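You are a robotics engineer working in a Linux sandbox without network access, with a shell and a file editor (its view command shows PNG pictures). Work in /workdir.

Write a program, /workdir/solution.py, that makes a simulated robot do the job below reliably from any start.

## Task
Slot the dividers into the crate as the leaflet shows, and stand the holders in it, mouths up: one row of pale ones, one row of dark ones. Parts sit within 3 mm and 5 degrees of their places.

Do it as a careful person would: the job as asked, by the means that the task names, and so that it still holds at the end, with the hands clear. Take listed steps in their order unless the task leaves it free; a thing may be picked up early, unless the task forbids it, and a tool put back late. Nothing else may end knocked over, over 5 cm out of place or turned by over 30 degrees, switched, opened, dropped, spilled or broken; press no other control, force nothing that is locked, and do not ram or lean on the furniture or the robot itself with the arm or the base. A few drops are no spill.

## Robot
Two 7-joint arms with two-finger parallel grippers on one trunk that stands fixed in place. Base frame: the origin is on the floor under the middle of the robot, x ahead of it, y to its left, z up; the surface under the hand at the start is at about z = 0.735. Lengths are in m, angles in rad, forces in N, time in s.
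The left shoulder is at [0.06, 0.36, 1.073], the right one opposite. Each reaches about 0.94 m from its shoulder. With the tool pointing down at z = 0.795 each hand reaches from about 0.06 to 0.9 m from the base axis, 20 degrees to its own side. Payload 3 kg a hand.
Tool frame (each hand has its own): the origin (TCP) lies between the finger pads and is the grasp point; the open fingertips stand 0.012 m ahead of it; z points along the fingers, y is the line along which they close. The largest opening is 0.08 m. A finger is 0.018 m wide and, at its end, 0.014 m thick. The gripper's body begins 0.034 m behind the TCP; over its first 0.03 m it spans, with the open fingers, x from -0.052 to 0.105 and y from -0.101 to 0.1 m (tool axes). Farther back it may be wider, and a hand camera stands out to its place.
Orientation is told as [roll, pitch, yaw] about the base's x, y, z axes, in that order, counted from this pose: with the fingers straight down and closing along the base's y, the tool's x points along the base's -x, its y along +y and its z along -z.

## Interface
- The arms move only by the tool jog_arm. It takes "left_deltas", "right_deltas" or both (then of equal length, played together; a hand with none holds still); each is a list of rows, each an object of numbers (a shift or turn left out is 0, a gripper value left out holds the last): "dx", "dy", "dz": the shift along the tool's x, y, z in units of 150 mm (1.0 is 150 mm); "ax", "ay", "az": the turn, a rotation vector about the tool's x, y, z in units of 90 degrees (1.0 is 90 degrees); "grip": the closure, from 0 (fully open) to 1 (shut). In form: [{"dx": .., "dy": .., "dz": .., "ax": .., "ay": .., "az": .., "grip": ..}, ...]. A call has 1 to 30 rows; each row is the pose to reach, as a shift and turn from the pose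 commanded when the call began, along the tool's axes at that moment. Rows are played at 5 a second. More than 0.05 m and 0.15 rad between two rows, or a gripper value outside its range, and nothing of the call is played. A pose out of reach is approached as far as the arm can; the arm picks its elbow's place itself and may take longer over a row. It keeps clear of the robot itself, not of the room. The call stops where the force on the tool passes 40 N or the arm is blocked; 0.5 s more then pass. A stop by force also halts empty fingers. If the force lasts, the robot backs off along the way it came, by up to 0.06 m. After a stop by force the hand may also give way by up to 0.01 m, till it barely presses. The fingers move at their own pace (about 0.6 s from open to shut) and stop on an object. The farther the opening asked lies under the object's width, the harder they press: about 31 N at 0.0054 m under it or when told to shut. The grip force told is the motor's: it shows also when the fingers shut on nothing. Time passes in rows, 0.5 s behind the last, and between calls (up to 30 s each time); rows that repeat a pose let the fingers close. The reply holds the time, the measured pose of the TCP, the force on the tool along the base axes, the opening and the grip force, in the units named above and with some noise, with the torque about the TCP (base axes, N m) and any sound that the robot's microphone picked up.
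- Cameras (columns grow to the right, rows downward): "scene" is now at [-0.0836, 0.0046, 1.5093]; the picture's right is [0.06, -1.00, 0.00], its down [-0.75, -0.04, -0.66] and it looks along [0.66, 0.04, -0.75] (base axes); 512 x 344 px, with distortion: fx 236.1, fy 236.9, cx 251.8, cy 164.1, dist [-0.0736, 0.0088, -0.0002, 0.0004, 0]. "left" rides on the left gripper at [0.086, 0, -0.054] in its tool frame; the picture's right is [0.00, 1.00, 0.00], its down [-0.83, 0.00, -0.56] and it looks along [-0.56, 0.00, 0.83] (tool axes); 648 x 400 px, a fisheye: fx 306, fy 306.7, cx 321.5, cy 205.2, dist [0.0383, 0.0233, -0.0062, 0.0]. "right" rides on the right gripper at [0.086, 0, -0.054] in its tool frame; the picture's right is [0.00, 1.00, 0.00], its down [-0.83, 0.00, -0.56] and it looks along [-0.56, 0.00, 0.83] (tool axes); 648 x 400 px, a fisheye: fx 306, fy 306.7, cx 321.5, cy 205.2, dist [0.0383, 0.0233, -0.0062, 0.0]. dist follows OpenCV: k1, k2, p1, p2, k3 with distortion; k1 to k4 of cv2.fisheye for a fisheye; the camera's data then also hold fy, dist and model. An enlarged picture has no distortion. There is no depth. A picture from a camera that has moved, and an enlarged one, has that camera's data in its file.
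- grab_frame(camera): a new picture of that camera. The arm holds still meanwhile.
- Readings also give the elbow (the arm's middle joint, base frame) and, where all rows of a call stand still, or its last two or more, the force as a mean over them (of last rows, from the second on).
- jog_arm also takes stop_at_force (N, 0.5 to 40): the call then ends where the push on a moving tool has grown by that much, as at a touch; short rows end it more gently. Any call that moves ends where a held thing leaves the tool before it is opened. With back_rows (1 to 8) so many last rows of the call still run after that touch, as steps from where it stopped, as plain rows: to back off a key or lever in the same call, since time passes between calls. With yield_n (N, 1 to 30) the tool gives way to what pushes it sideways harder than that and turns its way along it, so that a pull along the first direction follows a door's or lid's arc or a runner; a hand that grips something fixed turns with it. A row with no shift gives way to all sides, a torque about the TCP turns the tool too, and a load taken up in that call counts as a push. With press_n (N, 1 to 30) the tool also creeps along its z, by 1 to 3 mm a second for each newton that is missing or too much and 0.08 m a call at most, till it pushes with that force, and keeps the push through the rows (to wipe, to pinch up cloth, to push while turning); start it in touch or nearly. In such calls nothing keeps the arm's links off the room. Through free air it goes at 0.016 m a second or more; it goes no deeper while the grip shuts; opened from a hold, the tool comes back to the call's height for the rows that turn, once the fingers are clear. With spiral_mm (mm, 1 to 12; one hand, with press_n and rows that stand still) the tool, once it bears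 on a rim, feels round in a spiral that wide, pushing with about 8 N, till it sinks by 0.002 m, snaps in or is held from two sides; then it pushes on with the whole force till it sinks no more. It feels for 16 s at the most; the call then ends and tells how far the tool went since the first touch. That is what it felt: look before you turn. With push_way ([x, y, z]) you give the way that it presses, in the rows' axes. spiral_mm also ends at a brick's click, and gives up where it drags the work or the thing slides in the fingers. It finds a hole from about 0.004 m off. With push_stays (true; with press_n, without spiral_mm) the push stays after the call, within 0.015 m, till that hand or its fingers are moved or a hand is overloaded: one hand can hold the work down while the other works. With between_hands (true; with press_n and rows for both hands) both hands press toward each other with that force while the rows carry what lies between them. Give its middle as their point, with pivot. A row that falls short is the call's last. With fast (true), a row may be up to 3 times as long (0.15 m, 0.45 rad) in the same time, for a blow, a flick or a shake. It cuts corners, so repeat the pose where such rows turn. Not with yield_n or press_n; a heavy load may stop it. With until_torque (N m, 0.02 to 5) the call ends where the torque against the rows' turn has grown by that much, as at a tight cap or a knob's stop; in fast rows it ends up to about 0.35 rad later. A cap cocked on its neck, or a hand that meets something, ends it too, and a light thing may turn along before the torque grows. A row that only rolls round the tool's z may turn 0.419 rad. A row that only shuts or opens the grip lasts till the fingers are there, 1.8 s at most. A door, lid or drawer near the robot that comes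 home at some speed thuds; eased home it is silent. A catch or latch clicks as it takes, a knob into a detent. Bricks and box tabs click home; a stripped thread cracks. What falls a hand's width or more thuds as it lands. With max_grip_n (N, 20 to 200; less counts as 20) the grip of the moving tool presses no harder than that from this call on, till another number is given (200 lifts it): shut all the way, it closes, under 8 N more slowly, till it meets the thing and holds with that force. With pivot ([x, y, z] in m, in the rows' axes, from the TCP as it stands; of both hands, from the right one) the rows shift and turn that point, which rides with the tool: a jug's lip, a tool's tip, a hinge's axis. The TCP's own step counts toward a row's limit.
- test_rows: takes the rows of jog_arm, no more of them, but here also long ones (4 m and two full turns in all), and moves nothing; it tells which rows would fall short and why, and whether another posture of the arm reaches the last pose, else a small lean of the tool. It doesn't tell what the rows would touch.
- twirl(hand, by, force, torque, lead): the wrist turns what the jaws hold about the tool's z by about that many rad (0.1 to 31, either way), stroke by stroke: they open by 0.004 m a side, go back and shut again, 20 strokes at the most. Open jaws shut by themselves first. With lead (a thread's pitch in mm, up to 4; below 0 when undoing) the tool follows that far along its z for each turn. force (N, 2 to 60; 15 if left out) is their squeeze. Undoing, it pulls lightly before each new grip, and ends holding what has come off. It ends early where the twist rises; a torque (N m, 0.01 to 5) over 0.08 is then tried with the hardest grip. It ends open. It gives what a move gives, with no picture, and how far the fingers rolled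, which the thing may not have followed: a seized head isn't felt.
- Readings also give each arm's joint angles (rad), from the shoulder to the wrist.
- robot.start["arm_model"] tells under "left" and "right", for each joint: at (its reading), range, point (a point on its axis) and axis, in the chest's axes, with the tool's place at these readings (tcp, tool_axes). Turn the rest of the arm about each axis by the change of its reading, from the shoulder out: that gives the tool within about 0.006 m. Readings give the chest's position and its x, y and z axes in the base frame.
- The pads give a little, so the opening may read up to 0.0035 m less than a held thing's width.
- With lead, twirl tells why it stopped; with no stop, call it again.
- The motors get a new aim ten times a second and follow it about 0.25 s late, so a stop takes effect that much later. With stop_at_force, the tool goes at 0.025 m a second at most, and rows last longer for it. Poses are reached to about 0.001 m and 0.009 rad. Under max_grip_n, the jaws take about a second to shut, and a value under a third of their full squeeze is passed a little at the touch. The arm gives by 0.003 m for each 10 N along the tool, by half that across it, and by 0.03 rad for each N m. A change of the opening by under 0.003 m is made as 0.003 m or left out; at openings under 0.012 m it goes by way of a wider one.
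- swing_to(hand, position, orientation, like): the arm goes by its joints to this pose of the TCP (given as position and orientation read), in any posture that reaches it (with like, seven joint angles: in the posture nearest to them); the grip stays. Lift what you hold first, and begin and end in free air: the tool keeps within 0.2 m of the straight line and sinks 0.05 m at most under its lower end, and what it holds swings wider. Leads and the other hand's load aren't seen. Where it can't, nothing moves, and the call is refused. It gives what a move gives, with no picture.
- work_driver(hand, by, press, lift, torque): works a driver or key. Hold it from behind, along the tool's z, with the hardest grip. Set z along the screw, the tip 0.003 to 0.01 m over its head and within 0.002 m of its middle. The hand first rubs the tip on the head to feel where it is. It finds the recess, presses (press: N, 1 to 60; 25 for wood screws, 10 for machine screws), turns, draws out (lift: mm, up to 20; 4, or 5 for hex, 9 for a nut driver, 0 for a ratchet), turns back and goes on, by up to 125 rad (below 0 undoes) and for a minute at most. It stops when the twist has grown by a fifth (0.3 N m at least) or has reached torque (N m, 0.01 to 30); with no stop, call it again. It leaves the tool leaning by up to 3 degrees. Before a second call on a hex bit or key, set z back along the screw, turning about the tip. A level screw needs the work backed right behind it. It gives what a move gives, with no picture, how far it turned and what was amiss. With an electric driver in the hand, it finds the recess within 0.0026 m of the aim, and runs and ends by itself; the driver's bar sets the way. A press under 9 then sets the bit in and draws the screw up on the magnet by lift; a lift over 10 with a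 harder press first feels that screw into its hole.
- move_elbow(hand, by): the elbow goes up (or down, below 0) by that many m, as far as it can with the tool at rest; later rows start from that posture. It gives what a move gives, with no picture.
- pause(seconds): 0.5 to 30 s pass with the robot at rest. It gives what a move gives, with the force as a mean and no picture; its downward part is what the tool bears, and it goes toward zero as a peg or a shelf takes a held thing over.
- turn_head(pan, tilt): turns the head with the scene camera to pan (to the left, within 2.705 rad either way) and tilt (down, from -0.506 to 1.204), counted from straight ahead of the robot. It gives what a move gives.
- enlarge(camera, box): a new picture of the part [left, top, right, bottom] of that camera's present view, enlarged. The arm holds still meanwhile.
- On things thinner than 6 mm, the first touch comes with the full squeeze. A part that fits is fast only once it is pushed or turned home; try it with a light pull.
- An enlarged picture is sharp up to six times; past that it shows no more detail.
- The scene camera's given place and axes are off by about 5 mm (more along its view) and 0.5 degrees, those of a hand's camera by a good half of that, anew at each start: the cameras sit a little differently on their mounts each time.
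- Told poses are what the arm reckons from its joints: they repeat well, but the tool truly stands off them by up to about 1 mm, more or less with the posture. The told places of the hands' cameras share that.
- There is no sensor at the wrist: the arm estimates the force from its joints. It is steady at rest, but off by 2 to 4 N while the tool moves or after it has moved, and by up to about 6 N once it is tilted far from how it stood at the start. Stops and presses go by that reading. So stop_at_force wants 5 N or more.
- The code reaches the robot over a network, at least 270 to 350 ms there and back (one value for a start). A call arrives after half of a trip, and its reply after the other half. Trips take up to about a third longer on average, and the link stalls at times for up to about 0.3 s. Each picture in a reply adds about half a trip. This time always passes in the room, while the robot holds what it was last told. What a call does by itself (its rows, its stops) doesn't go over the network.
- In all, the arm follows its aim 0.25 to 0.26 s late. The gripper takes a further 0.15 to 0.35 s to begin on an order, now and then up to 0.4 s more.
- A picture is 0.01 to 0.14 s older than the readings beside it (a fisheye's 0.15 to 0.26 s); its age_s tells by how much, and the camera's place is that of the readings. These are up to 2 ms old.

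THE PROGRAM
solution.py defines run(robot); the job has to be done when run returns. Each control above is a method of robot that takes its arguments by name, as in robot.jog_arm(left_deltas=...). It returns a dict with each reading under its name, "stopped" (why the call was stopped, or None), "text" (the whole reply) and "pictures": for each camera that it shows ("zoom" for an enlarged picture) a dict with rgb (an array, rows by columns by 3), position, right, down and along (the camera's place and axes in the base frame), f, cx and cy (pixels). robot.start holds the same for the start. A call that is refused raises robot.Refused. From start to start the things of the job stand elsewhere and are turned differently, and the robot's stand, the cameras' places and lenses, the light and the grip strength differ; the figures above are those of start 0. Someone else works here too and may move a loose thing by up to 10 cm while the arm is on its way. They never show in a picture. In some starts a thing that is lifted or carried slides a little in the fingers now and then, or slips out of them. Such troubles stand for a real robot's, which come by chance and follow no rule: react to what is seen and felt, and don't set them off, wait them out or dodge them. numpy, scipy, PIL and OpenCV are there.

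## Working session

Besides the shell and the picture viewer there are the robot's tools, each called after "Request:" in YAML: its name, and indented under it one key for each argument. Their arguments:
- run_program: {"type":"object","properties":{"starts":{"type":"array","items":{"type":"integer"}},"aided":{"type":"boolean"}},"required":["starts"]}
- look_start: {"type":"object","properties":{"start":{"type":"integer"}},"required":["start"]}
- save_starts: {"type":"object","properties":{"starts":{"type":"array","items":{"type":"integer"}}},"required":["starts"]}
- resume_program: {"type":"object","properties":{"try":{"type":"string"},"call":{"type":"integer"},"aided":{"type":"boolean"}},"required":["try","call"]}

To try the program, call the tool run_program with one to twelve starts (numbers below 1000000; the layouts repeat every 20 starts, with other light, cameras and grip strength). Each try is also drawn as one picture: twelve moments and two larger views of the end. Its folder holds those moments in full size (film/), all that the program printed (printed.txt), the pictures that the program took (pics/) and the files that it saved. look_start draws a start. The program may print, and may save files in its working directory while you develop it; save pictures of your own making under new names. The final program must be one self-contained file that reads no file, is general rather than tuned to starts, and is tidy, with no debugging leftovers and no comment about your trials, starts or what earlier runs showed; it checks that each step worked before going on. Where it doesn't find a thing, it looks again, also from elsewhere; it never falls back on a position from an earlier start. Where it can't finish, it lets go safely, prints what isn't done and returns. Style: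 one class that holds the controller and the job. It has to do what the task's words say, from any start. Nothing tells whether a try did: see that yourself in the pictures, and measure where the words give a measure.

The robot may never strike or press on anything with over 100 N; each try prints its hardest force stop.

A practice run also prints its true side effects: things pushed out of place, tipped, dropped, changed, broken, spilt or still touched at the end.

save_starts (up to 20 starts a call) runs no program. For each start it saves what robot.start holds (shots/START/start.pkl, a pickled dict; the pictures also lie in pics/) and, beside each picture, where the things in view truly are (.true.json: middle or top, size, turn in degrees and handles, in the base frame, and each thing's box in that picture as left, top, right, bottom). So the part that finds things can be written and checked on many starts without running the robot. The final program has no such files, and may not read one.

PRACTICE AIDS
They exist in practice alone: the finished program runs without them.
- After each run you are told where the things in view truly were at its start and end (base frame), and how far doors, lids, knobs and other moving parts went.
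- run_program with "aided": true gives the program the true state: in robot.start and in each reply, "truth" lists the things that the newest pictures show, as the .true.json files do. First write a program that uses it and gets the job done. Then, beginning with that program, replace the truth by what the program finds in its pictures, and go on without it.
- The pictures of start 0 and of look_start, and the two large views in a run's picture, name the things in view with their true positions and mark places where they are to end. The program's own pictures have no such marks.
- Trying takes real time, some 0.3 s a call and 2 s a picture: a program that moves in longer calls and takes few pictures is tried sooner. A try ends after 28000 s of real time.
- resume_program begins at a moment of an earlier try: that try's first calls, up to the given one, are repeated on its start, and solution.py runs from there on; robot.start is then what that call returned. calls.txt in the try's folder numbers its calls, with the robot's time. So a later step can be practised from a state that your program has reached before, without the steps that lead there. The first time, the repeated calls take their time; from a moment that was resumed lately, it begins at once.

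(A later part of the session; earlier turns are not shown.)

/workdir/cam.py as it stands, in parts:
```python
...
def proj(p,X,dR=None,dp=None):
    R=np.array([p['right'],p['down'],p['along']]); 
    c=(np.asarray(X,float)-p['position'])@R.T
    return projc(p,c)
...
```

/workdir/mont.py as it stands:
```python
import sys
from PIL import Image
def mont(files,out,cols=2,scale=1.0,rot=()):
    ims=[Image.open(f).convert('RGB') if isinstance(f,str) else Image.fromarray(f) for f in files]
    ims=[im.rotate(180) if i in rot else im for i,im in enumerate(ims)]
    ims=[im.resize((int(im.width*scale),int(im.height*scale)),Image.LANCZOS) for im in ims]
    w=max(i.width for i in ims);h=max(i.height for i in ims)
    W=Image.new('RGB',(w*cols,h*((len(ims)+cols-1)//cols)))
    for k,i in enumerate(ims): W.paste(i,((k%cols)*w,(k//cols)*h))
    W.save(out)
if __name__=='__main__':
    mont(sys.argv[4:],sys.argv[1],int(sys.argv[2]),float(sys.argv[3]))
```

View /workdir/tmp/f.png

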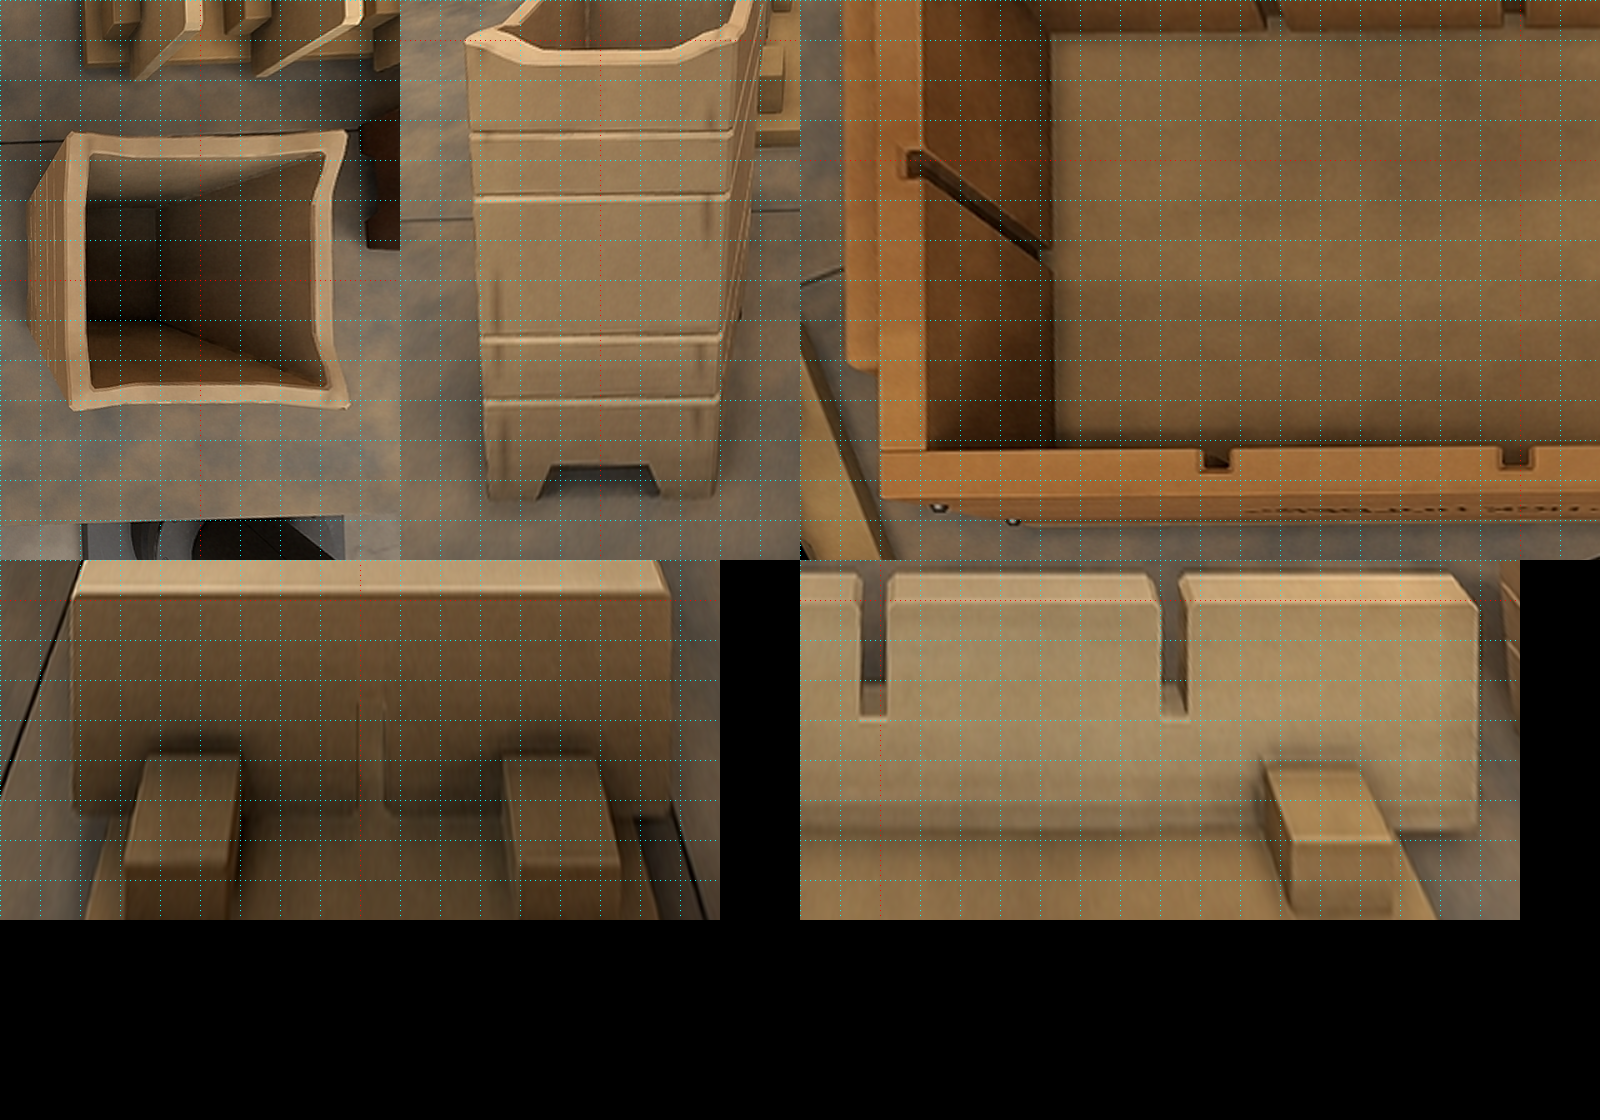

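```bash
mkdir -p /workdir/src && cd /workdir && cat > src/a_geom.py <<'E'
"""Slots the dividers into the crate and stands the holders in it.

Things are found by matching their outlines in the pictures, and measured by fitting wire
models to the pictures' edges. Poses are 4 x 4 matrices in the base frame; lengths are in m.
"""
from types import SimpleNamespace as Record

import cv2
import numpy as np
from scipy.spatial.transform import Rotation

TABLE = 0.735
CRATE_X, CRATE_Y, CRATE_H = 0.161, 0.085, 0.070      # half length, half width, height
CRATE_WALL, CRATE_FLOOR = 0.012, 0.008
PITCH, SLOT = 0.076, 0.0065                          # spacing of the cells, width of a groove
LONG, SHORT, BOARD_T, BOARD_H = 0.305, 0.153, 0.006, 0.058
RACK_FLOOR = 0.008
MOUTH, FOOT, HOLDER_H = 0.035, 0.029, 0.118          # a holder's half widths and its height
HOLDER_WALL, RIM_SAG = 0.005, 0.006
LEAFLET_X, LEAFLET_Y, LEAFLET_H = 0.21, 0.096, 0.265
MAX_OPENING = 0.08
TOOL_DOWN = np.diag([-1.0, 1.0, -1.0])
UP = np.array([0.0, 0.0, 1.0])


# ---------------------------------------------------------------------------------- geometry

def frame(position=(0, 0, 0), axes=np.eye(3)):
    pose = np.eye(4)
    pose[:3, :3], pose[:3, 3] = axes, position
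    return pose


def turn(vector):
    return cv2.Rodrigues(np.array(vector, float))[0]


def upright(x, y, z, yaw=0.0):
    return frame((x, y, z), turn((0, 0, yaw)))


def twist(values):
    """The pose of three shifts and a rotation vector."""
    return frame(values[:3], turn(values[3:]))


def untwist(pose):
    return np.r_[pose[:3, 3], Rotation.from_matrix(pose[:3, :3]).as_rotvec()]


def inverse(pose):
    return frame(-pose[:3, :3].T @ pose[:3, 3], pose[:3, :3].T)


def carry(pose, points):
    return np.asarray(points, float) @ pose[:3, :3].T + pose[:3, 3]


def heading(pose):
    return np.arctan2(pose[1, 0], pose[0, 0])


def lean(pose):
    return np.arccos(np.clip(pose[2, 2], -1, 1))


def wrap(angle, period=2 * np.pi):
    return (angle + period / 2) % period - period / 2


def block(x, y, z, x_top=None, y_top=None):
    """The eight corners of a box, or of a prism whose top differs from its bottom."""
    levels = ((x, y, z[0]), (x_top or x, y_top or y, z[1]))
    return np.array([(xs[i], ys[j], level) for xs, ys, level in levels
                     for i in (0, 1) for j in (0, 1)], float)


def faces(solids):
    """Outward normals and offsets of the six faces of each eight-cornered solid."""
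    quads = solids[:, [[0, 1, 3, 2], [4, 5, 7, 6], [0, 1, 5, 4],
                       [2, 3, 7, 6], [0, 2, 6, 4], [1, 3, 7, 5]]]
    normals = np.cross(quads[:, :, 2] - quads[:, :, 0], quads[:, :, 3] - quads[:, :, 1])
    normals /= np.linalg.norm(normals, axis=-1, keepdims=True)
    middles = quads.mean(2)
    outward = ((middles - solids.mean(1)[:, None]) * normals).sum(-1)
    normals *= np.sign(outward)[..., None]
    return normals, (normals * middles).sum(-1)


def hidden(points, eye, solids, slack=0.0004):
    """Which points have a solid between them and the eye."""
    result = np.zeros(len(points), bool)
    if not len(solids) or not len(points):
        return result
    rays = eye - points
    for normals, offsets in zip(*faces(solids)):
        room = (offsets - slack)[:, None] - normals @ points.T
        rate = normals @ rays.T
        reach = room / np.where(np.abs(rate) < 1e-9, 1e-9, rate)
        enter = np.where(rate <= -1e-9, reach, 0).max(0)
        leave = np.where(rate > -1e-9, reach, 1).min(0)
        result |= np.maximum(enter, 0) < np.minimum(leave, 1)
    return result


def distance(points, solids):
    """A lower bound of how far the points stay outside the solids."""
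    if not len(solids):
        return 1.0
    normals, offsets = faces(solids)
    return float((normals @ points.T - offsets[..., None]).max(1).min())


def skin(solids, step):
    """Points all over the faces of the solids."""
    points = []
    for corners in solids:
        counts = [int(np.linalg.norm(corners[k] - corners[0]) / step) + 2 for k in (4, 2, 1)]
        grid = np.stack(np.meshgrid(*[np.linspace(0, 1, n) for n in counts]), -1).reshape(-1, 3)
        grid = grid[((grid == 0) | (grid == 1)).any(1)]
        bits = np.array([(k >> 2 & 1, k >> 1 & 1, k & 1) for k in range(8)])
        points.append(np.where(bits, grid[:, None], 1 - grid[:, None]).prod(-1) @ corners)
    return np.vstack(points)


# ------------------------------------------------------------------------------- wire models

def wire_model(lines, solids, hull, step):
    """Samples polylines, given as (corners, is part of the top outline), every `step`."""
    points, ways, top = [], [], []
    for corners, is_top in lines:
        corners = np.array(corners, float)
        for a, b in zip(corners[:-1], corners[1:]):
            length = np.linalg.norm(b - a)
            count = max(1, round(length / step))
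            points += [a + (b - a) * (k + 0.5) / count for k in range(count)]
            ways += [(b - a) / length] * count
            top += [is_top] * count
    return Record(points=np.array(points), ways=np.array(ways), top=np.array(top),
                  solids=np.array(solids), hull=np.array(hull))


def turned_copies(lines, solids, count):
    """The lines and solids, repeated evenly round the z axis."""
    turns = [upright(0, 0, 0, 2 * np.pi * k / count) for k in range(count)]
    return ([(carry(t, corners), top) for t in turns for corners, top in lines],
            [carry(t, solid) for t in turns for solid in solids])


def crate_model():
    """Origin under the middle, x along the length."""
    x, y, h, floor = CRATE_X, CRATE_Y, CRATE_H, CRATE_FLOOR
    xi, yi, gap = x - CRATE_WALL, y - CRATE_WALL, SLOT / 2 + 0.002
    lines = [([(-x, y, h), (x, y, h), (x, -y, h)], True),
             ([(-x, y, 0), (x, y, 0), (x, -y, 0)], False)]
    lines += [([(x, s * y, 0), (x, s * y, h)], False) for s in (-1, 1)]
    stops = [-xi - gap, -PITCH, 0, PITCH, xi + gap]
    for z in (floor, h):
        lines += [([(a + gap, yi, z), (b - gap, yi, z)], z == h) for a, b in zip(stops, stops[1:])]
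        lines += [([(xi, s * gap, z), (xi, s * yi, z)], z == h) for s in (-1, 1)]
    for side in (-SLOT / 2, SLOT / 2):
        lines += [([(g + side, yi, floor + 0.004), (g + side, yi, h - 0.004)], False)
                  for g in stops[1:-1]]
        lines.append(([(xi, side, floor + 0.004), (xi, side, h - 0.004)], False))
    solids = [block((-x, x), (yi, y), (0, h)), block((xi, x), (-y, y), (0, h)),
              block((0, x), (-y, y), (0, floor)),
              block((x, x + 0.014), (-0.048, 0.048), (h - 0.024, h - 0.008))]
    lines, solids = turned_copies(lines, solids, 2)
    return wire_model(lines, solids, solids, 0.004)


def divider_model(length, slots, slots_up):
    """Origin under the middle, x along the length."""
    x, y, h = length / 2, BOARD_T / 2, BOARD_H
    lines = [([(x, -y, h), (x, y, h)], True), ([(x, -y, 0), (x, y, 0)], False)]
    lines += [([(x, s * y, 0.002), (x, s * y, h - 0.002)], False) for s in (-1, 1)]
    gap = SLOT / 2 + 0.0015
    stops = [-x - gap + 0.001, *slots, x + gap - 0.001]
    cut, whole = (h, 0) if slots_up else (0, h)
    lines.append(([(-x, y, whole), (x, y, whole)], not slots_up))
    lines += [([(a + gap, y, cut), (b - gap, y, cut)], slots_up) for a, b in zip(stops, stops[1:])]
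    lines += [([(g + side, y, h / 2), (g + side, y, 0.95 * cut + 0.05 * whole)], False)
              for g in slots for side in (-SLOT / 2, SLOT / 2)]
    lines, _ = turned_copies(lines, [], 2)
    solids = [block((-x, x), (-y, y), (0, h))]
    return wire_model(lines, solids, solids, 0.003)


def half_width(z):
    """Half the outer width of a holder at this height over its foot."""
    return FOOT + (MOUTH - FOOT) * z / HOLDER_H


def holder_model():
    """Origin under the middle of the foot, a wall facing along each of x and y."""
    h, low, flat = HOLDER_H, HOLDER_H - RIM_SAG, 0.013
    lines = [([(FOOT, FOOT, 0), (MOUTH, MOUTH, h)], False),
             ([(-FOOT, FOOT, 0), (-0.015, FOOT, 0)], False),
             ([(0.015, FOOT, 0), (FOOT, FOOT, 0)], False),
             ([(-0.012, half_width(0.008), 0.008), (0.012, half_width(0.008), 0.008)], False)]
    for inset in (0, HOLDER_WALL):
        a, b = MOUTH - inset, half_width(low) - inset
        lines.append(([(-a, a, h), (-flat, b, low), (flat, b, low), (a, a, h)], True))
    w = half_width(low)
    solids = [block((-FOOT, FOOT), (FOOT - HOLDER_WALL, FOOT), (0, low),
                    (-w, w), (w - HOLDER_WALL, w))]
    for s in (-1, 1):
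        solids.append(block((s * flat, s * w), (w - HOLDER_WALL, w), (low, h),
                            (s * (MOUTH - 0.003), s * MOUTH), (MOUTH - HOLDER_WALL, MOUTH)))
    lines, solids = turned_copies(lines, solids, 4)
    solids.append(block((-FOOT, FOOT), (-FOOT, FOOT), (0.008, 0.014)))
    hull = [block((-FOOT, FOOT), (-FOOT, FOOT), (0, h), (-MOUTH, MOUTH), (-MOUTH, MOUTH))]
    return wire_model(lines, solids, hull, 0.003)


def leaflet_model():
    """A tent card: origin under the ridge, x along it, the printed side toward -y."""
    x, y, h = LEAFLET_X, LEAFLET_Y, LEAFLET_H
    lines = [([(-x, 0, h), (x, 0, h)], True), ([(-x, -y, 0), (x, -y, 0)], True)]
    lines += [([(s * x, -y, 0), (s * x, 0, h)], False) for s in (-1, 1)]
    solids = [block((-x, x), (-y, y), (0, h), (-x, x), (-0.001, 0.001))]
    return wire_model(lines, solids, solids, 0.008)


def hand_solids(opening):
    """Fingers, body, camera and wrist in the tool frame."""
    solids = [block((-0.032, 0.032), (-0.103, 0.103), (-0.110, -0.035)),
              block((-0.053, -0.030), (-0.020, 0.020), (-0.080, -0.036)),
              block((0.068, 0.106), (-0.018, 0.018), (-0.080, -0.036)),
              block((-0.060, 0.075), (-0.100, 0.100), (-0.260, -0.105))]
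    for s in (-1, 1):
        pad = (s * opening / 2, s * (opening / 2 + 0.014))
        root = (s * (opening / 2 + 0.008), s * (opening / 2 + 0.027))
        solids += [block((-0.0095, 0.0095), pad, (-0.010, 0.012)),
                   block((-0.011, 0.011), root, (-0.035, -0.010), None, pad)]
    return np.array(solids)


MODELS = {"crate": crate_model(), "leaflet": leaflet_model(),
          "long": divider_model(LONG, (-PITCH, 0, PITCH), True),
          "short": divider_model(SHORT, (0,), False),
          "pale": holder_model(), "dark": holder_model()}


E
cat > src/b_vision.py <<'E'
# ------------------------------------------------------------------------------------ vision

def make_view(camera, picture, error):
    """A picture ready for measuring. `error` holds the camera's mounting error as a twist."""
    image = cv2.GaussianBlur(picture["rgb"].astype(np.float32), (0, 0), 0.8)
    image *= 100 / max(np.median(image), 20)
    told = frame(picture["position"], np.c_[picture["right"], picture["down"], picture["along"]])
    told[:3, :3] = Rotation.from_matrix(told[:3, :3]).as_matrix()
    lit = np.ones(image.shape[:2], np.uint8)
    if picture.get("model") == "fisheye":
        rows, columns = np.indices(lit.shape)
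        lit[np.hypot(columns - picture["cx"], rows - picture["cy"]) > 1.1 * picture["f"]] = 0
    lit[:3], lit[-3:], lit[:, :3], lit[:, -3:] = 0, 0, 0, 0
    return Record(camera=camera, lens=picture, told=told, error=error, image=image, lit=lit,
                  du=cv2.Scharr(image, -1, 1, 0) / 32, dv=cv2.Scharr(image, -1, 0, 1) / 32,
                  hands=np.zeros((0, 8, 3)), tool=None)


def eye_pose(view):
    return view.told @ twist(view.error)


def project(view, points):
    """The pixels at which points of the base frame show."""
    lens = view.lens
    x, y, z = np.moveaxis(carry(inverse(eye_pose(view)), points), -1, 0)
    if lens.get("model") == "fisheye":
        radius = np.hypot(x, y) + 1e-12
        angle = np.minimum(np.arctan2(radius, z), 1.5)
        scale = angle * np.polyval([*lens["dist"][::-1], 1], angle ** 2) / radius
        u, v = x * scale, y * scale
    else:
        z = np.maximum(z, 1e-3)
        u, v = np.clip(x / z, -9, 9), np.clip(y / z, -9, 9)
        if lens.get("model") == "radial":
            k1, k2, p1, p2, k3 = lens["dist"]
            r2 = u * u + v * v
            gain = 1 + r2 * (k1 + r2 * (k2 + r2 * k3))
            u, v = (u * gain + 2 * p1 * u * v + p2 * (r2 + 2 * u * u),
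                    v * gain + 2 * p2 * u * v + p1 * (r2 + 2 * v * v))
    return np.stack([u * lens["f"] + lens["cx"], v * lens.get("fy", lens["f"]) + lens["cy"]], -1)


def sample(image, pixels, method=cv2.INTER_LINEAR):
    grid = pixels.astype(np.float32).reshape(len(pixels), -1, 2)
    return cv2.remap(image, grid, None, method).reshape(pixels.shape[:-1] + image.shape[2:])


def in_sight(view, points, solids):
    """Which of the points lie in the picture with neither a solid nor a hand before them."""
    eye = eye_pose(view)[:3, 3]
    seen = sample(view.lit, project(view, points), cv2.INTER_NEAREST) > 0
    seen[seen] = ~hidden(points[seen], eye, view.hands, -0.002)
    seen[seen] = ~hidden(points[seen], eye, solids)
    return seen


def hulls(things):
    solids = [carry(thing.pose, MODELS[thing.kind].hull) for thing in things]
    return np.vstack(solids) if solids else np.zeros((0, 8, 3))


def match_edges(view, model, pose, others, reach):
    """Pairs the model's visible points with picture edges at most `reach` pixels across."""
    points = carry(pose, model.points)
    index = np.flatnonzero(in_sight(view, points, np.vstack([carry(pose, model.solids), others])))
    if not len(index):
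        return None
    points = points[index]
    pixels = project(view, points)
    along = project(view, points + 0.001 * model.ways[index] @ pose[:3, :3].T) - pixels
    length = np.linalg.norm(along, axis=1) + 1e-9
    along /= length[:, None]
    across = along[:, ::-1] * (1, -1)
    steps = np.arange(-reach - 0.5, reach + 0.75, 0.5)
    grid = pixels[:, None] + steps[:, None] * across[:, None]
    du, dv = (sum(sample(d, grid + k * along[:, None]) for k in (-1, 0, 1)) / 3
              for d in (view.du, view.dv))
    normal, tangent = (np.linalg.norm(du * w[:, :1, None] + dv * w[:, 1:, None], axis=-1)
                       for w in (across, along))
    before, here, after = normal[:, :-2], normal[:, 1:-1], normal[:, 2:]
    clean = np.maximum(here - 1.5 * tangent[:, 1:-1], 0) * ((here >= before) & (here > after))
    strength = clean ** 2 / (clean ** 2 + 3.0 ** 2)
    best = (strength * clean ** 0.25 * np.exp(-(steps[1:-1] / reach) ** 2)).argmax(1)
    pick = np.arange(len(best)), best
    bend = np.minimum(before[pick] + after[pick] - 2 * here[pick], -1e-6)
    offset = steps[1:-1][best] + np.clip(0.25 * (before[pick] - after[pick]) / bend, -0.5, 0.5)
    scale = view.lens["f"] / np.linalg.norm(points - view.told[:3, 3], axis=1)
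    return Record(index=index, across=across, target=(pixels * across).sum(1) + offset,
                  offset=offset, strength=strength[pick], scale=scale,
                  share=np.minimum(1, 1000 * length / scale))


def fit_edges(scenes, spread, reaches=(6, 4, 3, 2, 2), start=None):
    """Adjusts values so that models lie on the pictures' edges.

    `scenes(values)` lists (view, model, pose, hiding solids); `spread` tells how far from zero
    each value is expected to lie. Returns the values and their remaining standard errors.
    """
    spread = np.array(spread, float)
    values = np.zeros(len(spread)) if start is None else np.array(start, float)
    hessian = np.diag(spread ** -2)
    for reach in reaches:
        matches = [match_edges(*scene, reach) for scene in scenes(values)]
        found = [m for m in matches if m]
        if not found:
            break

        def misses(trial):
            return np.concatenate([
                (project(view, carry(pose, model.points[m.index])) * m.across).sum(1) - m.target
                for (view, model, pose, _), m in zip(scenes(trial), matches) if m])

        miss = misses(values)
        slopes = np.stack([(misses(values + 1e-5 * axis) - miss) / 1e-5
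                           for axis in np.eye(len(values))], 1)
        noise = np.concatenate([np.hypot(0.6, 0.0004 * m.scale) for m in found])
        trust = np.concatenate([m.strength * m.share for m in found]) / noise ** 2 / 4
        change = np.zeros(len(values))
        for width in (reach / 2, reach / 3, reach / 4, reach / 4):
            weight = trust / (1 + ((miss + slopes @ change) / np.maximum(width, noise)) ** 2) ** 2
            hessian = slopes.T @ (weight[:, None] * slopes) + np.diag(spread ** -2)
            change = -np.linalg.solve(hessian, slopes.T @ (weight * miss) + values / spread ** 2)
        values = values + change
    return values, np.sqrt(np.diag(np.linalg.inv(hessian)))


def agreement(views, model, pose, others):
    """The share of the model's visible edges that the pictures show, and how many are visible."""
    hits = total = 0.0
    for view in views:
        m = match_edges(view, model, pose, others, 2.5)
        if m:
            tolerance = np.hypot(1.0, 0.0007 * m.scale)
            hits += (m.share * m.strength * np.exp(-(m.offset / tolerance) ** 2 / 2)).sum()
            total += m.share.sum()
    return hits / (total + 5), total


def fit_pose(views, model, pose, others, spread, reaches=(6, 4, 3, 2, 2), pivot=np.eye(4)):
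    """Refines a pose; `spread` gives the leeway of its twist about `pivot`, in its own axes."""
    free = np.flatnonzero(spread)
    back = inverse(pivot)

    def moved(values):
        full = np.zeros(6)
        full[free] = values
        return pose @ pivot @ twist(full) @ back

    values, errors = fit_edges(lambda v: [(view, model, moved(v), others) for view in views],
                               np.array(spread)[free], reaches)
    result = moved(values)
    score, count = agreement(views, model, result, others)
    return Record(pose=result, score=score, count=count, errors=errors)


def edge_field(views, xs, ys, z):
    """Edge directions of the pictures laid onto a level plane, as doubled-angle unit vectors."""
    plane = np.stack([*np.meshgrid(xs, ys), np.full((len(ys), len(xs)), z)], -1)
    total, cover = np.zeros(plane.shape[:2], np.complex64), np.zeros(plane.shape[:2], np.float32)
    for view in views:
        pixels = project(view, plane)
        image = cv2.GaussianBlur(sample(view.image, pixels), (0, 0), 0.6)
        lit = cv2.erode(sample(view.lit, pixels, cv2.INTER_NEAREST), np.ones((3, 3)))
        slope = (cv2.Scharr(image, -1, 1, 0) + 1j * cv2.Scharr(image, -1, 0, 1)) / 32
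        total += lit * (slope ** 2).sum(-1) / ((np.abs(slope) ** 2).sum(-1) + 4.0 ** 2)
        cover += lit
    return total / np.maximum(cover, 1)


def search(views, points, ways, region, yaws, count, step=0.0015, apart=0.03):
    """The best places (score, x, y, yaw) for an outline whose points have fixed heights."""
    margin = int(np.linalg.norm(points[:, :2], axis=1).max() / step) + 2
    xs, ys = (np.arange(a - margin * step, b + margin * step, step) for a, b in region)
    levels = np.round((points[:, 2] - points[:, 2].max()) / 0.005)
    fields = {level: edge_field(views, xs, ys, points[levels == level, 2].mean())
              for level in np.unique(levels)}
    shape = len(ys) - 2 * margin, len(xs) - 2 * margin
    best, best_yaw = np.full(shape, -1, np.float32), np.zeros(shape, np.float32)
    for yaw in yaws:
        spot = (points[:, 0] + 1j * points[:, 1]) * np.exp(1j * yaw) / step + margin * (1 + 1j)
        way = -np.exp(2j * (np.arctan2(ways[:, 1], ways[:, 0]) + yaw))
        score = np.zeros(shape, np.float32)
        for level, field in fields.items():
            stencil = np.zeros((2 * margin + 1, 2 * margin + 1), np.complex64)
            on = levels == level
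            np.add.at(stencil, (np.rint(spot[on].imag).astype(int),
                                np.rint(spot[on].real).astype(int)), way[on])
            score += cv2.matchTemplate(*(np.dstack([a.real, a.imag]).astype(np.float32)
                                         for a in (field, stencil)), cv2.TM_CCORR)
        better = score > best
        best[better], best_yaw[better] = score[better], yaw
    places = []
    for _ in range(count):
        row, column = np.unravel_index(best.argmax(), shape)
        places.append((best[row, column] / len(points), xs[column + margin], ys[row + margin],
                       best_yaw[row, column]))
        cv2.circle(best, (int(column), int(row)), int(apart / step), -1, -1)
    return [place for place in places if place[0] > 0]


E
cat > dev.py <<'E'
import pickle,numpy as np,cv2,glob,json
np.set_printoptions(precision=4,suppress=True,linewidth=200)
from mont import mont
for f in ['a_geom','b_vision']: exec(open(f'/workdir/src/{f}.py').read())
def draw(view,items,scale=2,others=np.zeros((0,8,3))):
    im=cv2.resize(view.lens['rgb'],None,fx=scale,fy=scale,interpolation=cv2.INTER_CUBIC)
    for model,pose in items:
        P=carry(pose,model.points); s=in_sight(view,P,np.vstack([carry(pose,model.solids),others]))
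        for u,v in (project(view,P[s])+0.5)*scale-0.5: cv2.circle(im,(int(round(u*16)),int(round(v*16))),14,(0,255,255),-1,cv2.LINE_AA,4)
    return im
E
cat > t1.py <<'E'
from dev import *
import time
L=pickle.load(open('runs/004_start0/log.pkl','rb'))
err=np.zeros(6)
mount=frame((0.086,0,-0.054),np.c_[(0,1,0),(-0.828,0,-0.5607),(-0.5607,0,0.828)])
def V(i):
    v=make_view('right',list(L[i][2]['pictures'].values())[0],err); v.tool=v.told@inverse(mount); h=hand_solids(0.08); v.hands=carry(v.tool,np.r_[h[:1],h[4:]]); return v
none=np.zeros((0,8,3))
m=MODELS['crate']
for idx in ([0,2,4,6,8,10],[1,3,5,7,9,11]):
    vs=[V(i) for i in idx]; err[:]=0
    t=time.time();pl=search(vs[:1],m.points[m.top]+[0,0,TABLE],m.ways[m.top],((0.54,0.74),(-0.1,0.1)),np.radians(np.arange(60,120,1.5)),2);print(pl,time.time()-t)
    p0=upright(pl[0][1],pl[0][2],TABLE,pl[0][3])
    for v in vs:
        f=fit_pose([v],m,p0,none,[.01,.01,.005,.01,.01,.03],(12,8,6,4,3,2,2)); print(untwist(f.pose),f.score,f.count)
    def sc(x):
        err[:]=x[:6]; p=p0@twist([x[6],x[7],x[8],0,0,x[9]]); return [(v,m,p,none) for v in vs]
    t=time.time();x,e=fit_edges(sc,[.003]*3+[.005]*3+[.01,.01,.003,.03],(12,8,6,4,3,2,2)); print(x,e,time.time()-t); p=sc(x)[0][2]; print(untwist(p))
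    for v in vs:
        f=fit_pose([v],m,p,none,[.01,.01,.005,.01,.01,.03],(3,2,2)); print(untwist(inverse(p)@f.pose)*1000,f.score,f.count)
    # dims
    names=['CRATE_X','CRATE_Y','CRATE_WALL','CRATE_FLOOR','PITCH','SLOT']; base=[globals()[n] for n in names]
    import dev
    def sc2(y):
        for n,b,d in zip(names,base,y[10:]): setattr(dev,n,b+d)
        mm=dev.crate_model()
        if len(mm.points)!=len(m.points): print('count',len(mm.points),len(m.points))
        err[:]=y[:6]; p=p0@twist([y[6],y[7],y[8],0,0,y[9]]); return [(v,mm,p,none) for v in vs]
    try:
        y,e=fit_edges(sc2,[.003]*3+[.005]*3+[.01,.01,.003,.03]+[.002]*6,(3,2,2),np.r_[x,np.zeros(6)]); print(y[:10],np.array(base)+y[10:],e[10:])
    except Exception as ex: print(ex)
    sc(x)
    if idx[0]==0: ims=[draw(v,[(m,p)],1.4) for v in vs[:4]]
mont(ims,'tmp/g.png',2)
E
python3 t1.py
```

```text
[(np.float32(0.7928005), np.float64(0.6405000000000003), np.float64(-0.00249999999999978), np.float32(1.9373155)), (np.float32(0.51742226), np.float64(0.6300000000000003), np.float64(0.029000000000000248), np.float32(1.9111356))] 0.22116518020629883
[ 0.6429 -0.0022  0.7326 -0.0025 -0.0062  1.9279] 0.8732326049176636 743.3062271206121
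[ 0.6393 -0.0037  0.7328 -0.0063  0.0029  1.9276] 0.8550297400924732 606.5052981058371
[ 0.6428 -0.002   0.7326 -0.0032 -0.0069  1.9279] 0.8763504508175467 740.9705977573517
[ 0.6422  0.0025  0.7327  0.0037 -0.0072  1.9267] 0.8452714902477997 522.4496757540975
[0.637  0.0014 0.7328 0.0065 0.0069 1.9272] 0.8953951883143536 744.1064043660475
[ 0.6417 -0.0022  0.7317 -0.0069 -0.0044  1.927 ] 0.9051871437929693 664.0547069534352
[ 0.0024  0.0009 -0.0023  0.0053  0.0024 -0.0039  0.0023 -0.0004 -0.0004 -0.005 ] [0.0002 0.0002 0.0002 0.0006 0.0009 0.001  0.0001 0.     0.0003 0.0011] 0.18714237213134766
[ 0.6401 -0.0003  0.7346  0.      0.      1.9323]
[ 0.01    0.0853 -0.2428 -0.5216 -1.0368  0.1336] 0.8735436371813455 739.564783167968
[ 0.0379  0.0245 -0.003   0.7235  1.2052 -0.1617] 0.855040855629576 602.5893969025267
[ 0.1283 -0.2074 -0.0586 -1.3762 -0.748   0.1597] 0.8769880087434796 736.9263764974471
[-0.2501 -0.2174  0.0492 -3.4303 -1.2095 -0.9512] 0.8452930645973907 519.728041508918
[-0.1438  0.1303  0.1101  2.9436 -1.4141 -0.5885] 0.895630291252527 740.9538855898107
[-0.0124 -0.1388 -0.0503 -3.1294  0.9     0.5793] 0.9087415784314332 659.5049226834657
count 1188 1184
count 1188 1184
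count 1168 1184
index 1168 is out of bounds for axis 0 with size 1168
[(np.float32(0.8420432), np.float64(0.6420000000000003), np.float64(-0.00249999999999978), np.float32(1.9373155)), (np.float32(0.5300907), np.float64(0.6315000000000003), np.float64(0.026000000000000245), np.float32(1.9373155))] 0.21224403381347656
[ 0.643  -0.0017  0.7327 -0.0035 -0.0049  1.9286] 0.9017251298807445 772.5454262467714
[ 0.6396 -0.0037  0.733  -0.006   0.0029  1.928 ] 0.8810784165327384 727.265277906748
[ 0.6429 -0.0017  0.7325 -0.0051 -0.0082  1.9283] 0.8642093219938451 671.6110284074738
[ 0.6419  0.0023  0.7331  0.0045 -0.0061  1.9282] 0.8440518651798309 685.6839746764974
[0.6369 0.0011 0.7328 0.0058 0.0077 1.9291] 0.8691649450612428 768.8512634550534
[ 0.6419 -0.0018  0.7319 -0.0084 -0.0046  1.9268] 0.913479841687196 548.8286253893913
[ 0.0022  0.0008 -0.0021  0.0057  0.0016 -0.0027  0.0027  0.001  -0.0005 -0.0056] [0.0002 0.0002 0.0002 0.0005 0.0007 0.0009 0.     0.     0.0002 0.001 ] 0.18600058555603027
[ 0.6401 -0.0003  0.7345  0.      0.      1.9317]
[ 0.172  -0.0043 -0.188   0.3582  0.3208  0.0377] 0.9019830880171829 771.4290233374833
[-0.0243  0.0792  0.0257  1.0772  0.572  -0.57  ] 0.8811614278030474 724.0535007873236
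[ 0.1737 -0.2345 -0.2554 -2.552  -0.1501 -0.1872] 0.864942259888919 670.8275230478891
[-0.4304 -0.1648  0.3017 -2.2262 -0.5884 -0.3027] 0.8442002313375577 683.7911117007753
[-0.074   0.1824  0.0716  2.7359 -0.5593  0.4901] 0.869348512405992 767.9477924213954
[ 0.0904 -0.1688 -0.1146 -3.4574  2.0676 -0.0919] 0.916929877802786 547.3482909222491
count 1188 1184
count 1188 1184
count 1168 1184
index 1168 is out of bounds for axis 0 with size 1168
```

```bash
cd /workdir && cat > t2.py <<'E'
from dev import *
import dev
L=pickle.load(open('runs/004_start0/log.pkl','rb'))
err=np.zeros(6)
mount=frame((0.086,0,-0.054),np.c_[(0,1,0),(-0.828,0,-0.5607),(-0.5607,0,0.828)])
def V(i):
    v=make_view('right',list(L[i][2]['pictures'].values())[0],err); v.tool=v.told@inverse(mount); h=hand_solids(0.08); v.hands=carry(v.tool,np.r_[h[:1],h[4:]]); return v
none=np.zeros((0,8,3))
def dims(fn,names,vs,p0,cal,e0,others=none):
    base=[getattr(dev,n) for n in names]
    rec=[]; 
    def r1(x): rec.append(int(np.rint(x))); return rec[-1]
    dev.round=r1; fn()
    def sc(y):
        it=iter(rec); dev.round=lambda x:next(it)
        for n,b,d in zip(names,base,y[10:]): setattr(dev,n,b+d)
        mm=fn(); err[:]=e0+y[:6]; p=p0@twist([y[6],y[7],y[8],0,0,y[9]]); return [(v,mm,p,others) for v in vs]
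    y,e=fit_edges(sc,np.r_[np.array([.003]*3+[.005]*3)*cal,[.003,.003,.001,.03],[.002]*len(names)],(8,6,4,3,2,2,2)); s=sc(y)
    print(y[:10],dict(zip(names,np.round((np.array(base)+y[10:])*1000,2).tolist())),e[10:]*1000)
    for n,b in zip(names,base): setattr(dev,n,b)
    return s
for idx in ([0,2,4,6,8,10],[1,3,5,7,9,11]):
    s=dims(dev.crate_model,['CRATE_X','CRATE_Y','CRATE_WALL','CRATE_FLOOR','PITCH','SLOT','CRATE_H'],[V(i) for i in idx],upright(.6401,-.0003,TABLE,1.932),1,np.zeros(6)+[0.0022,0.0008,-0.0021,0.0057,0.0016,-0.0027])
e0=err.copy()
ims=[draw(s[0][0],[s[0][1:3]],1)]
for idx in ([12,14,16,20],[13,15,17,21]):
    s=dims(dev.holder_model,['MOUTH','FOOT','HOLDER_H','HOLDER_WALL','RIM_SAG'],[V(i) for i in idx],upright(.482,-.383,TABLE,np.radians(92)),.01,e0)
    s2=dims(dev.holder_model,['MOUTH','FOOT','HOLDER_H','HOLDER_WALL','RIM_SAG'],[V(i) for i in idx],upright(.514,-.225,TABLE,np.radians(-92)),.01,e0)
ims+=[draw(a[0],[a[1:3],b[1:3]],1) for a,b in zip(s,s2)][1::2]
for y in(-.25,-.305,-.36):
    s=dims(lambda:dev.divider_model(dev.SHORT,(0,),False),['SHORT','BOARD_T'],[V(i) for i in (13,15,17,19)],upright(.64,y,TABLE+.008,0),.01,e0)
ims+=[draw(s[3][0],[s[3][1:3]],1)]
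s=dims(lambda:dev.divider_model(dev.LONG,(-.076,0,.076),True),['LONG','BOARD_T'],[V(i) for i in (22,23,26,28)],upright(.435,0,TABLE+.008,np.pi/2),.01,e0)
mont(ims,'tmp/g.png',2)
E
python3 t2.py
```

```text
[ 0.0002 -0.0002 -0.0004 -0.001   0.0008 -0.0012  0.      0.      0.0001  0.0003] {'CRATE_X': 161.34, 'CRATE_Y': 85.05, 'CRATE_WALL': 11.79, 'CRATE_FLOOR': 7.5, 'PITCH': 76.1, 'SLOT': 7.15, 'CRATE_H': 69.03} [0.2715 0.1451 0.0646 0.8077 0.1819 0.1708 0.7855]
[ 0.0001 -0.0003 -0.0002 -0.0009 -0.0003  0.0001 -0.0001  0.     -0.0001 -0.0006] {'CRATE_X': 161.11, 'CRATE_Y': 84.93, 'CRATE_WALL': 11.72, 'CRATE_FLOOR': 7.76, 'PITCH': 76.06, 'SLOT': 7.05, 'CRATE_H': 69.38} [0.204  0.1118 0.0477 0.7292 0.1455 0.128  0.7187]Traceback (most recent call last):
  File "/workdir/t2.py", line 25, in <module>
    ims=[draw(s[0][0],[s[0][1:3]],1)]
         ~~~~^^^^^^^^^^^^^^^^^^^^^^^
  File "/workdir/dev.py", line 9, in draw
    for u,v in (project(view,P[s])+0.5)*scale-0.5: cv2.circle(im,(int(round(u*16)),int(round(v*16))),14,(0,255,255),-1,cv2.LINE_AA,4)
                                                                      ~~~~~^^^^^^
  File "/workdir/t2.py", line 15, in <lambda>
    it=iter(rec); dev.round=lambda x:next(it)
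                                     ~~~~^^^^
StopIteration
```

View /workdir/tmp/g.png

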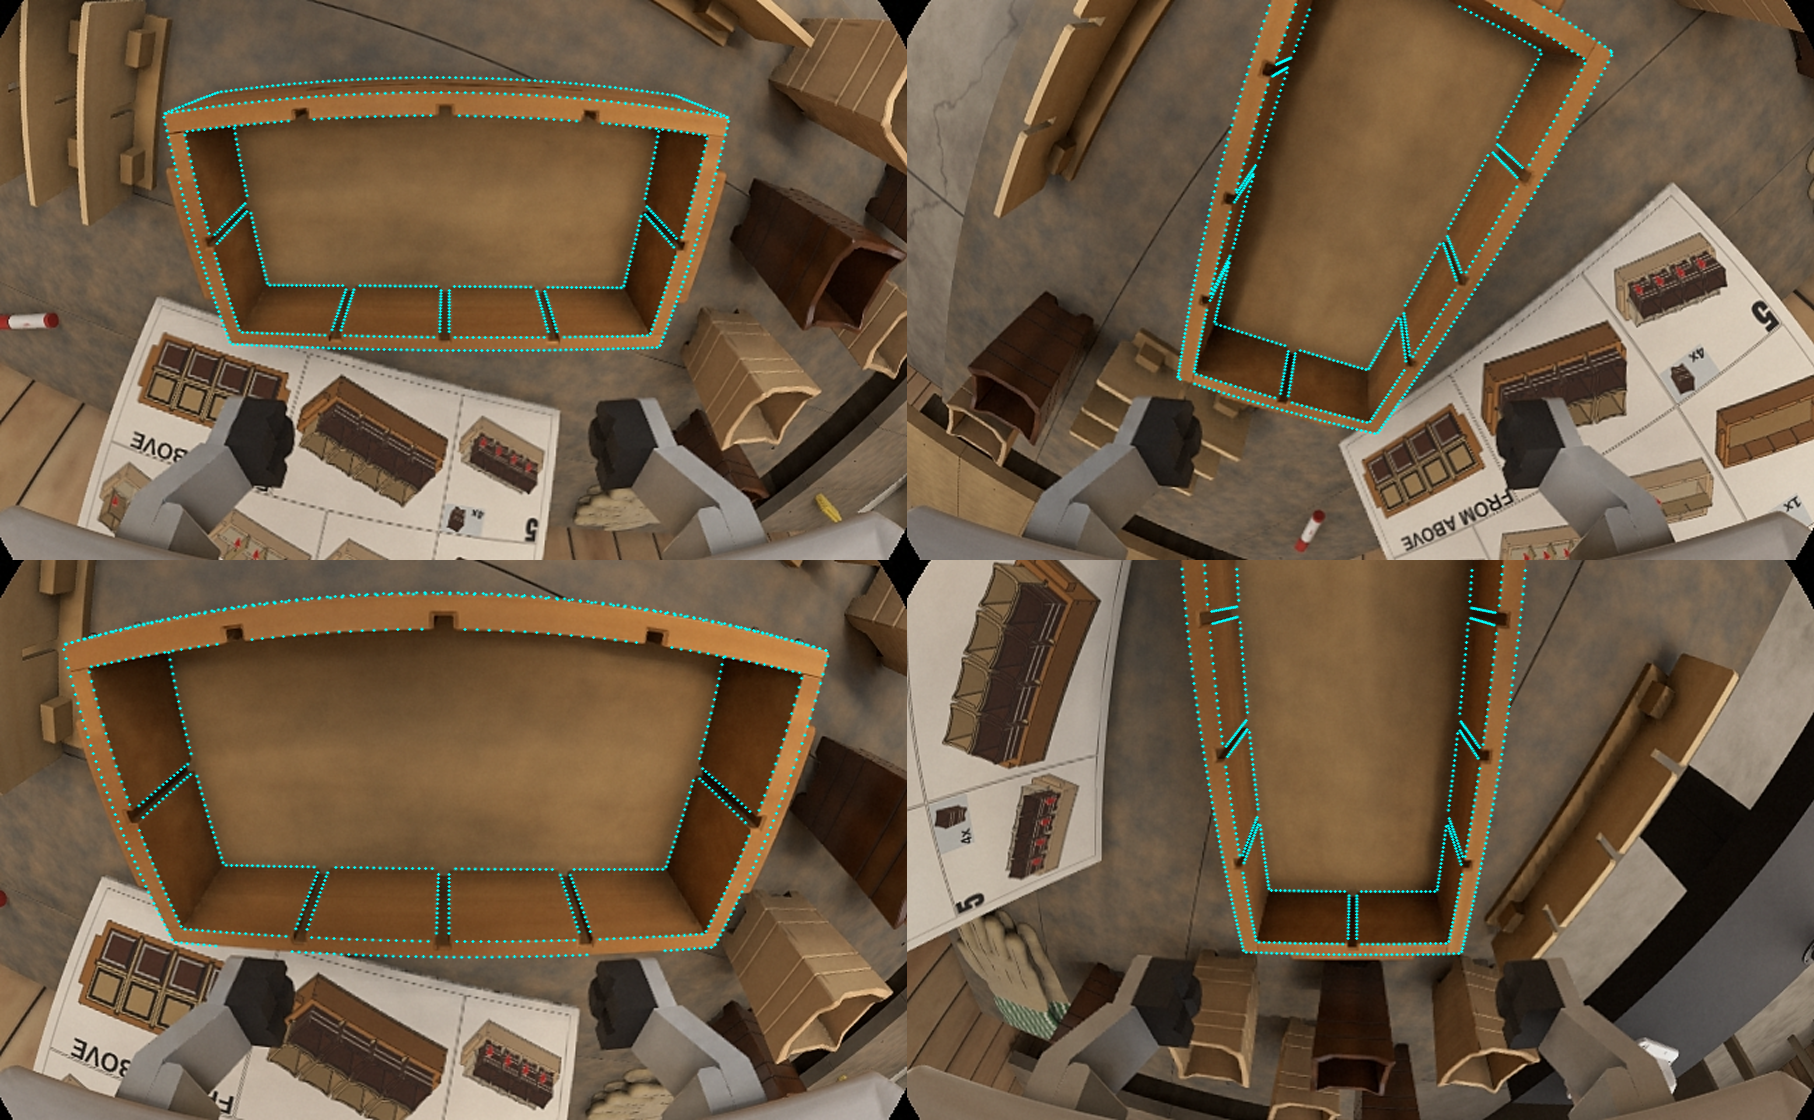

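```bash
cd /workdir && sed -i 's/^    return s$/    del dev.round; return s/; s/mont(ims,.tmp\/g.png.,2)/mont(ims[1:3],"tmp\/g.png",2)/' t2.py && python3 t2.py
```

```text
[ 0.0002 -0.0002 -0.0004 -0.001   0.0008 -0.0012  0.      0.      0.0001  0.0003] {'CRATE_X': 161.34, 'CRATE_Y': 85.05, 'CRATE_WALL': 11.79, 'CRATE_FLOOR': 7.5, 'PITCH': 76.1, 'SLOT': 7.15, 'CRATE_H': 69.03} [0.2715 0.1451 0.0646 0.8077 0.1819 0.1708 0.7855]
[ 0.0001 -0.0003 -0.0002 -0.0009 -0.0003  0.0001 -0.0001  0.     -0.0001 -0.0006] {'CRATE_X': 161.11, 'CRATE_Y': 84.93, 'CRATE_WALL': 11.72, 'CRATE_FLOOR': 7.76, 'PITCH': 76.06, 'SLOT': 7.05, 'CRATE_H': 69.38} [0.204  0.1118 0.0477 0.7292 0.1455 0.128  0.7187]
[-0.      0.      0.     -0.     -0.      0.      0.0004 -0.0001 -0.0001 -0.0064] {'MOUTH': 34.82, 'FOOT': 28.85, 'HOLDER_H': 117.05, 'HOLDER_WALL': 5.18, 'RIM_SAG': 5.54} [0.084  0.1725 0.6835 0.1184 0.3785]
[ 0.      0.      0.     -0.      0.      0.     -0.0007  0.0003 -0.0002  0.0066] {'MOUTH': 34.6, 'FOOT': 28.85, 'HOLDER_H': 117.32, 'HOLDER_WALL': 4.84, 'RIM_SAG': 5.75} [0.1014 0.167  0.5406 0.1511 0.3562]
[-0.     -0.     -0.      0.     -0.     -0.      0.0007 -0.0001  0.0001 -0.0005] {'MOUTH': 34.76, 'FOOT': 28.77, 'HOLDER_H': 117.1, 'HOLDER_WALL': 5.19, 'RIM_SAG': 5.6} [0.0678 0.1215 0.5293 0.1032 0.2937]
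[-0.      0.      0.     -0.     -0.      0.     -0.0005  0.0001 -0.      0.0043] {'MOUTH': 34.53, 'FOOT': 28.84, 'HOLDER_H': 117.93, 'HOLDER_WALL': 4.53, 'RIM_SAG': 5.74} [0.0814 0.1125 0.427  0.1208 0.2688]
[-0.      0.      0.     -0.     -0.      0.      0.0003  0.0011 -0.0009  0.0023] {'SHORT': 153.45, 'BOARD_T': 5.9} [0.3948 0.1292]
[-0.      0.      0.     -0.     -0.      0.      0.0005  0.0009 -0.001   0.0021] {'SHORT': 153.12, 'BOARD_T': 5.95} [0.51   0.1217]
[-0.      0.      0.     -0.     -0.      0.      0.0005  0.0007 -0.0013  0.002 ] {'SHORT': 153.09, 'BOARD_T': 5.93} [0.5997 0.1186]
[ 0.     -0.     -0.      0.      0.      0.      0.0009  0.0003 -0.0009  0.0035] {'LONG': 304.92, 'BOARD_T': 5.99} [0.4538 0.1275]
```

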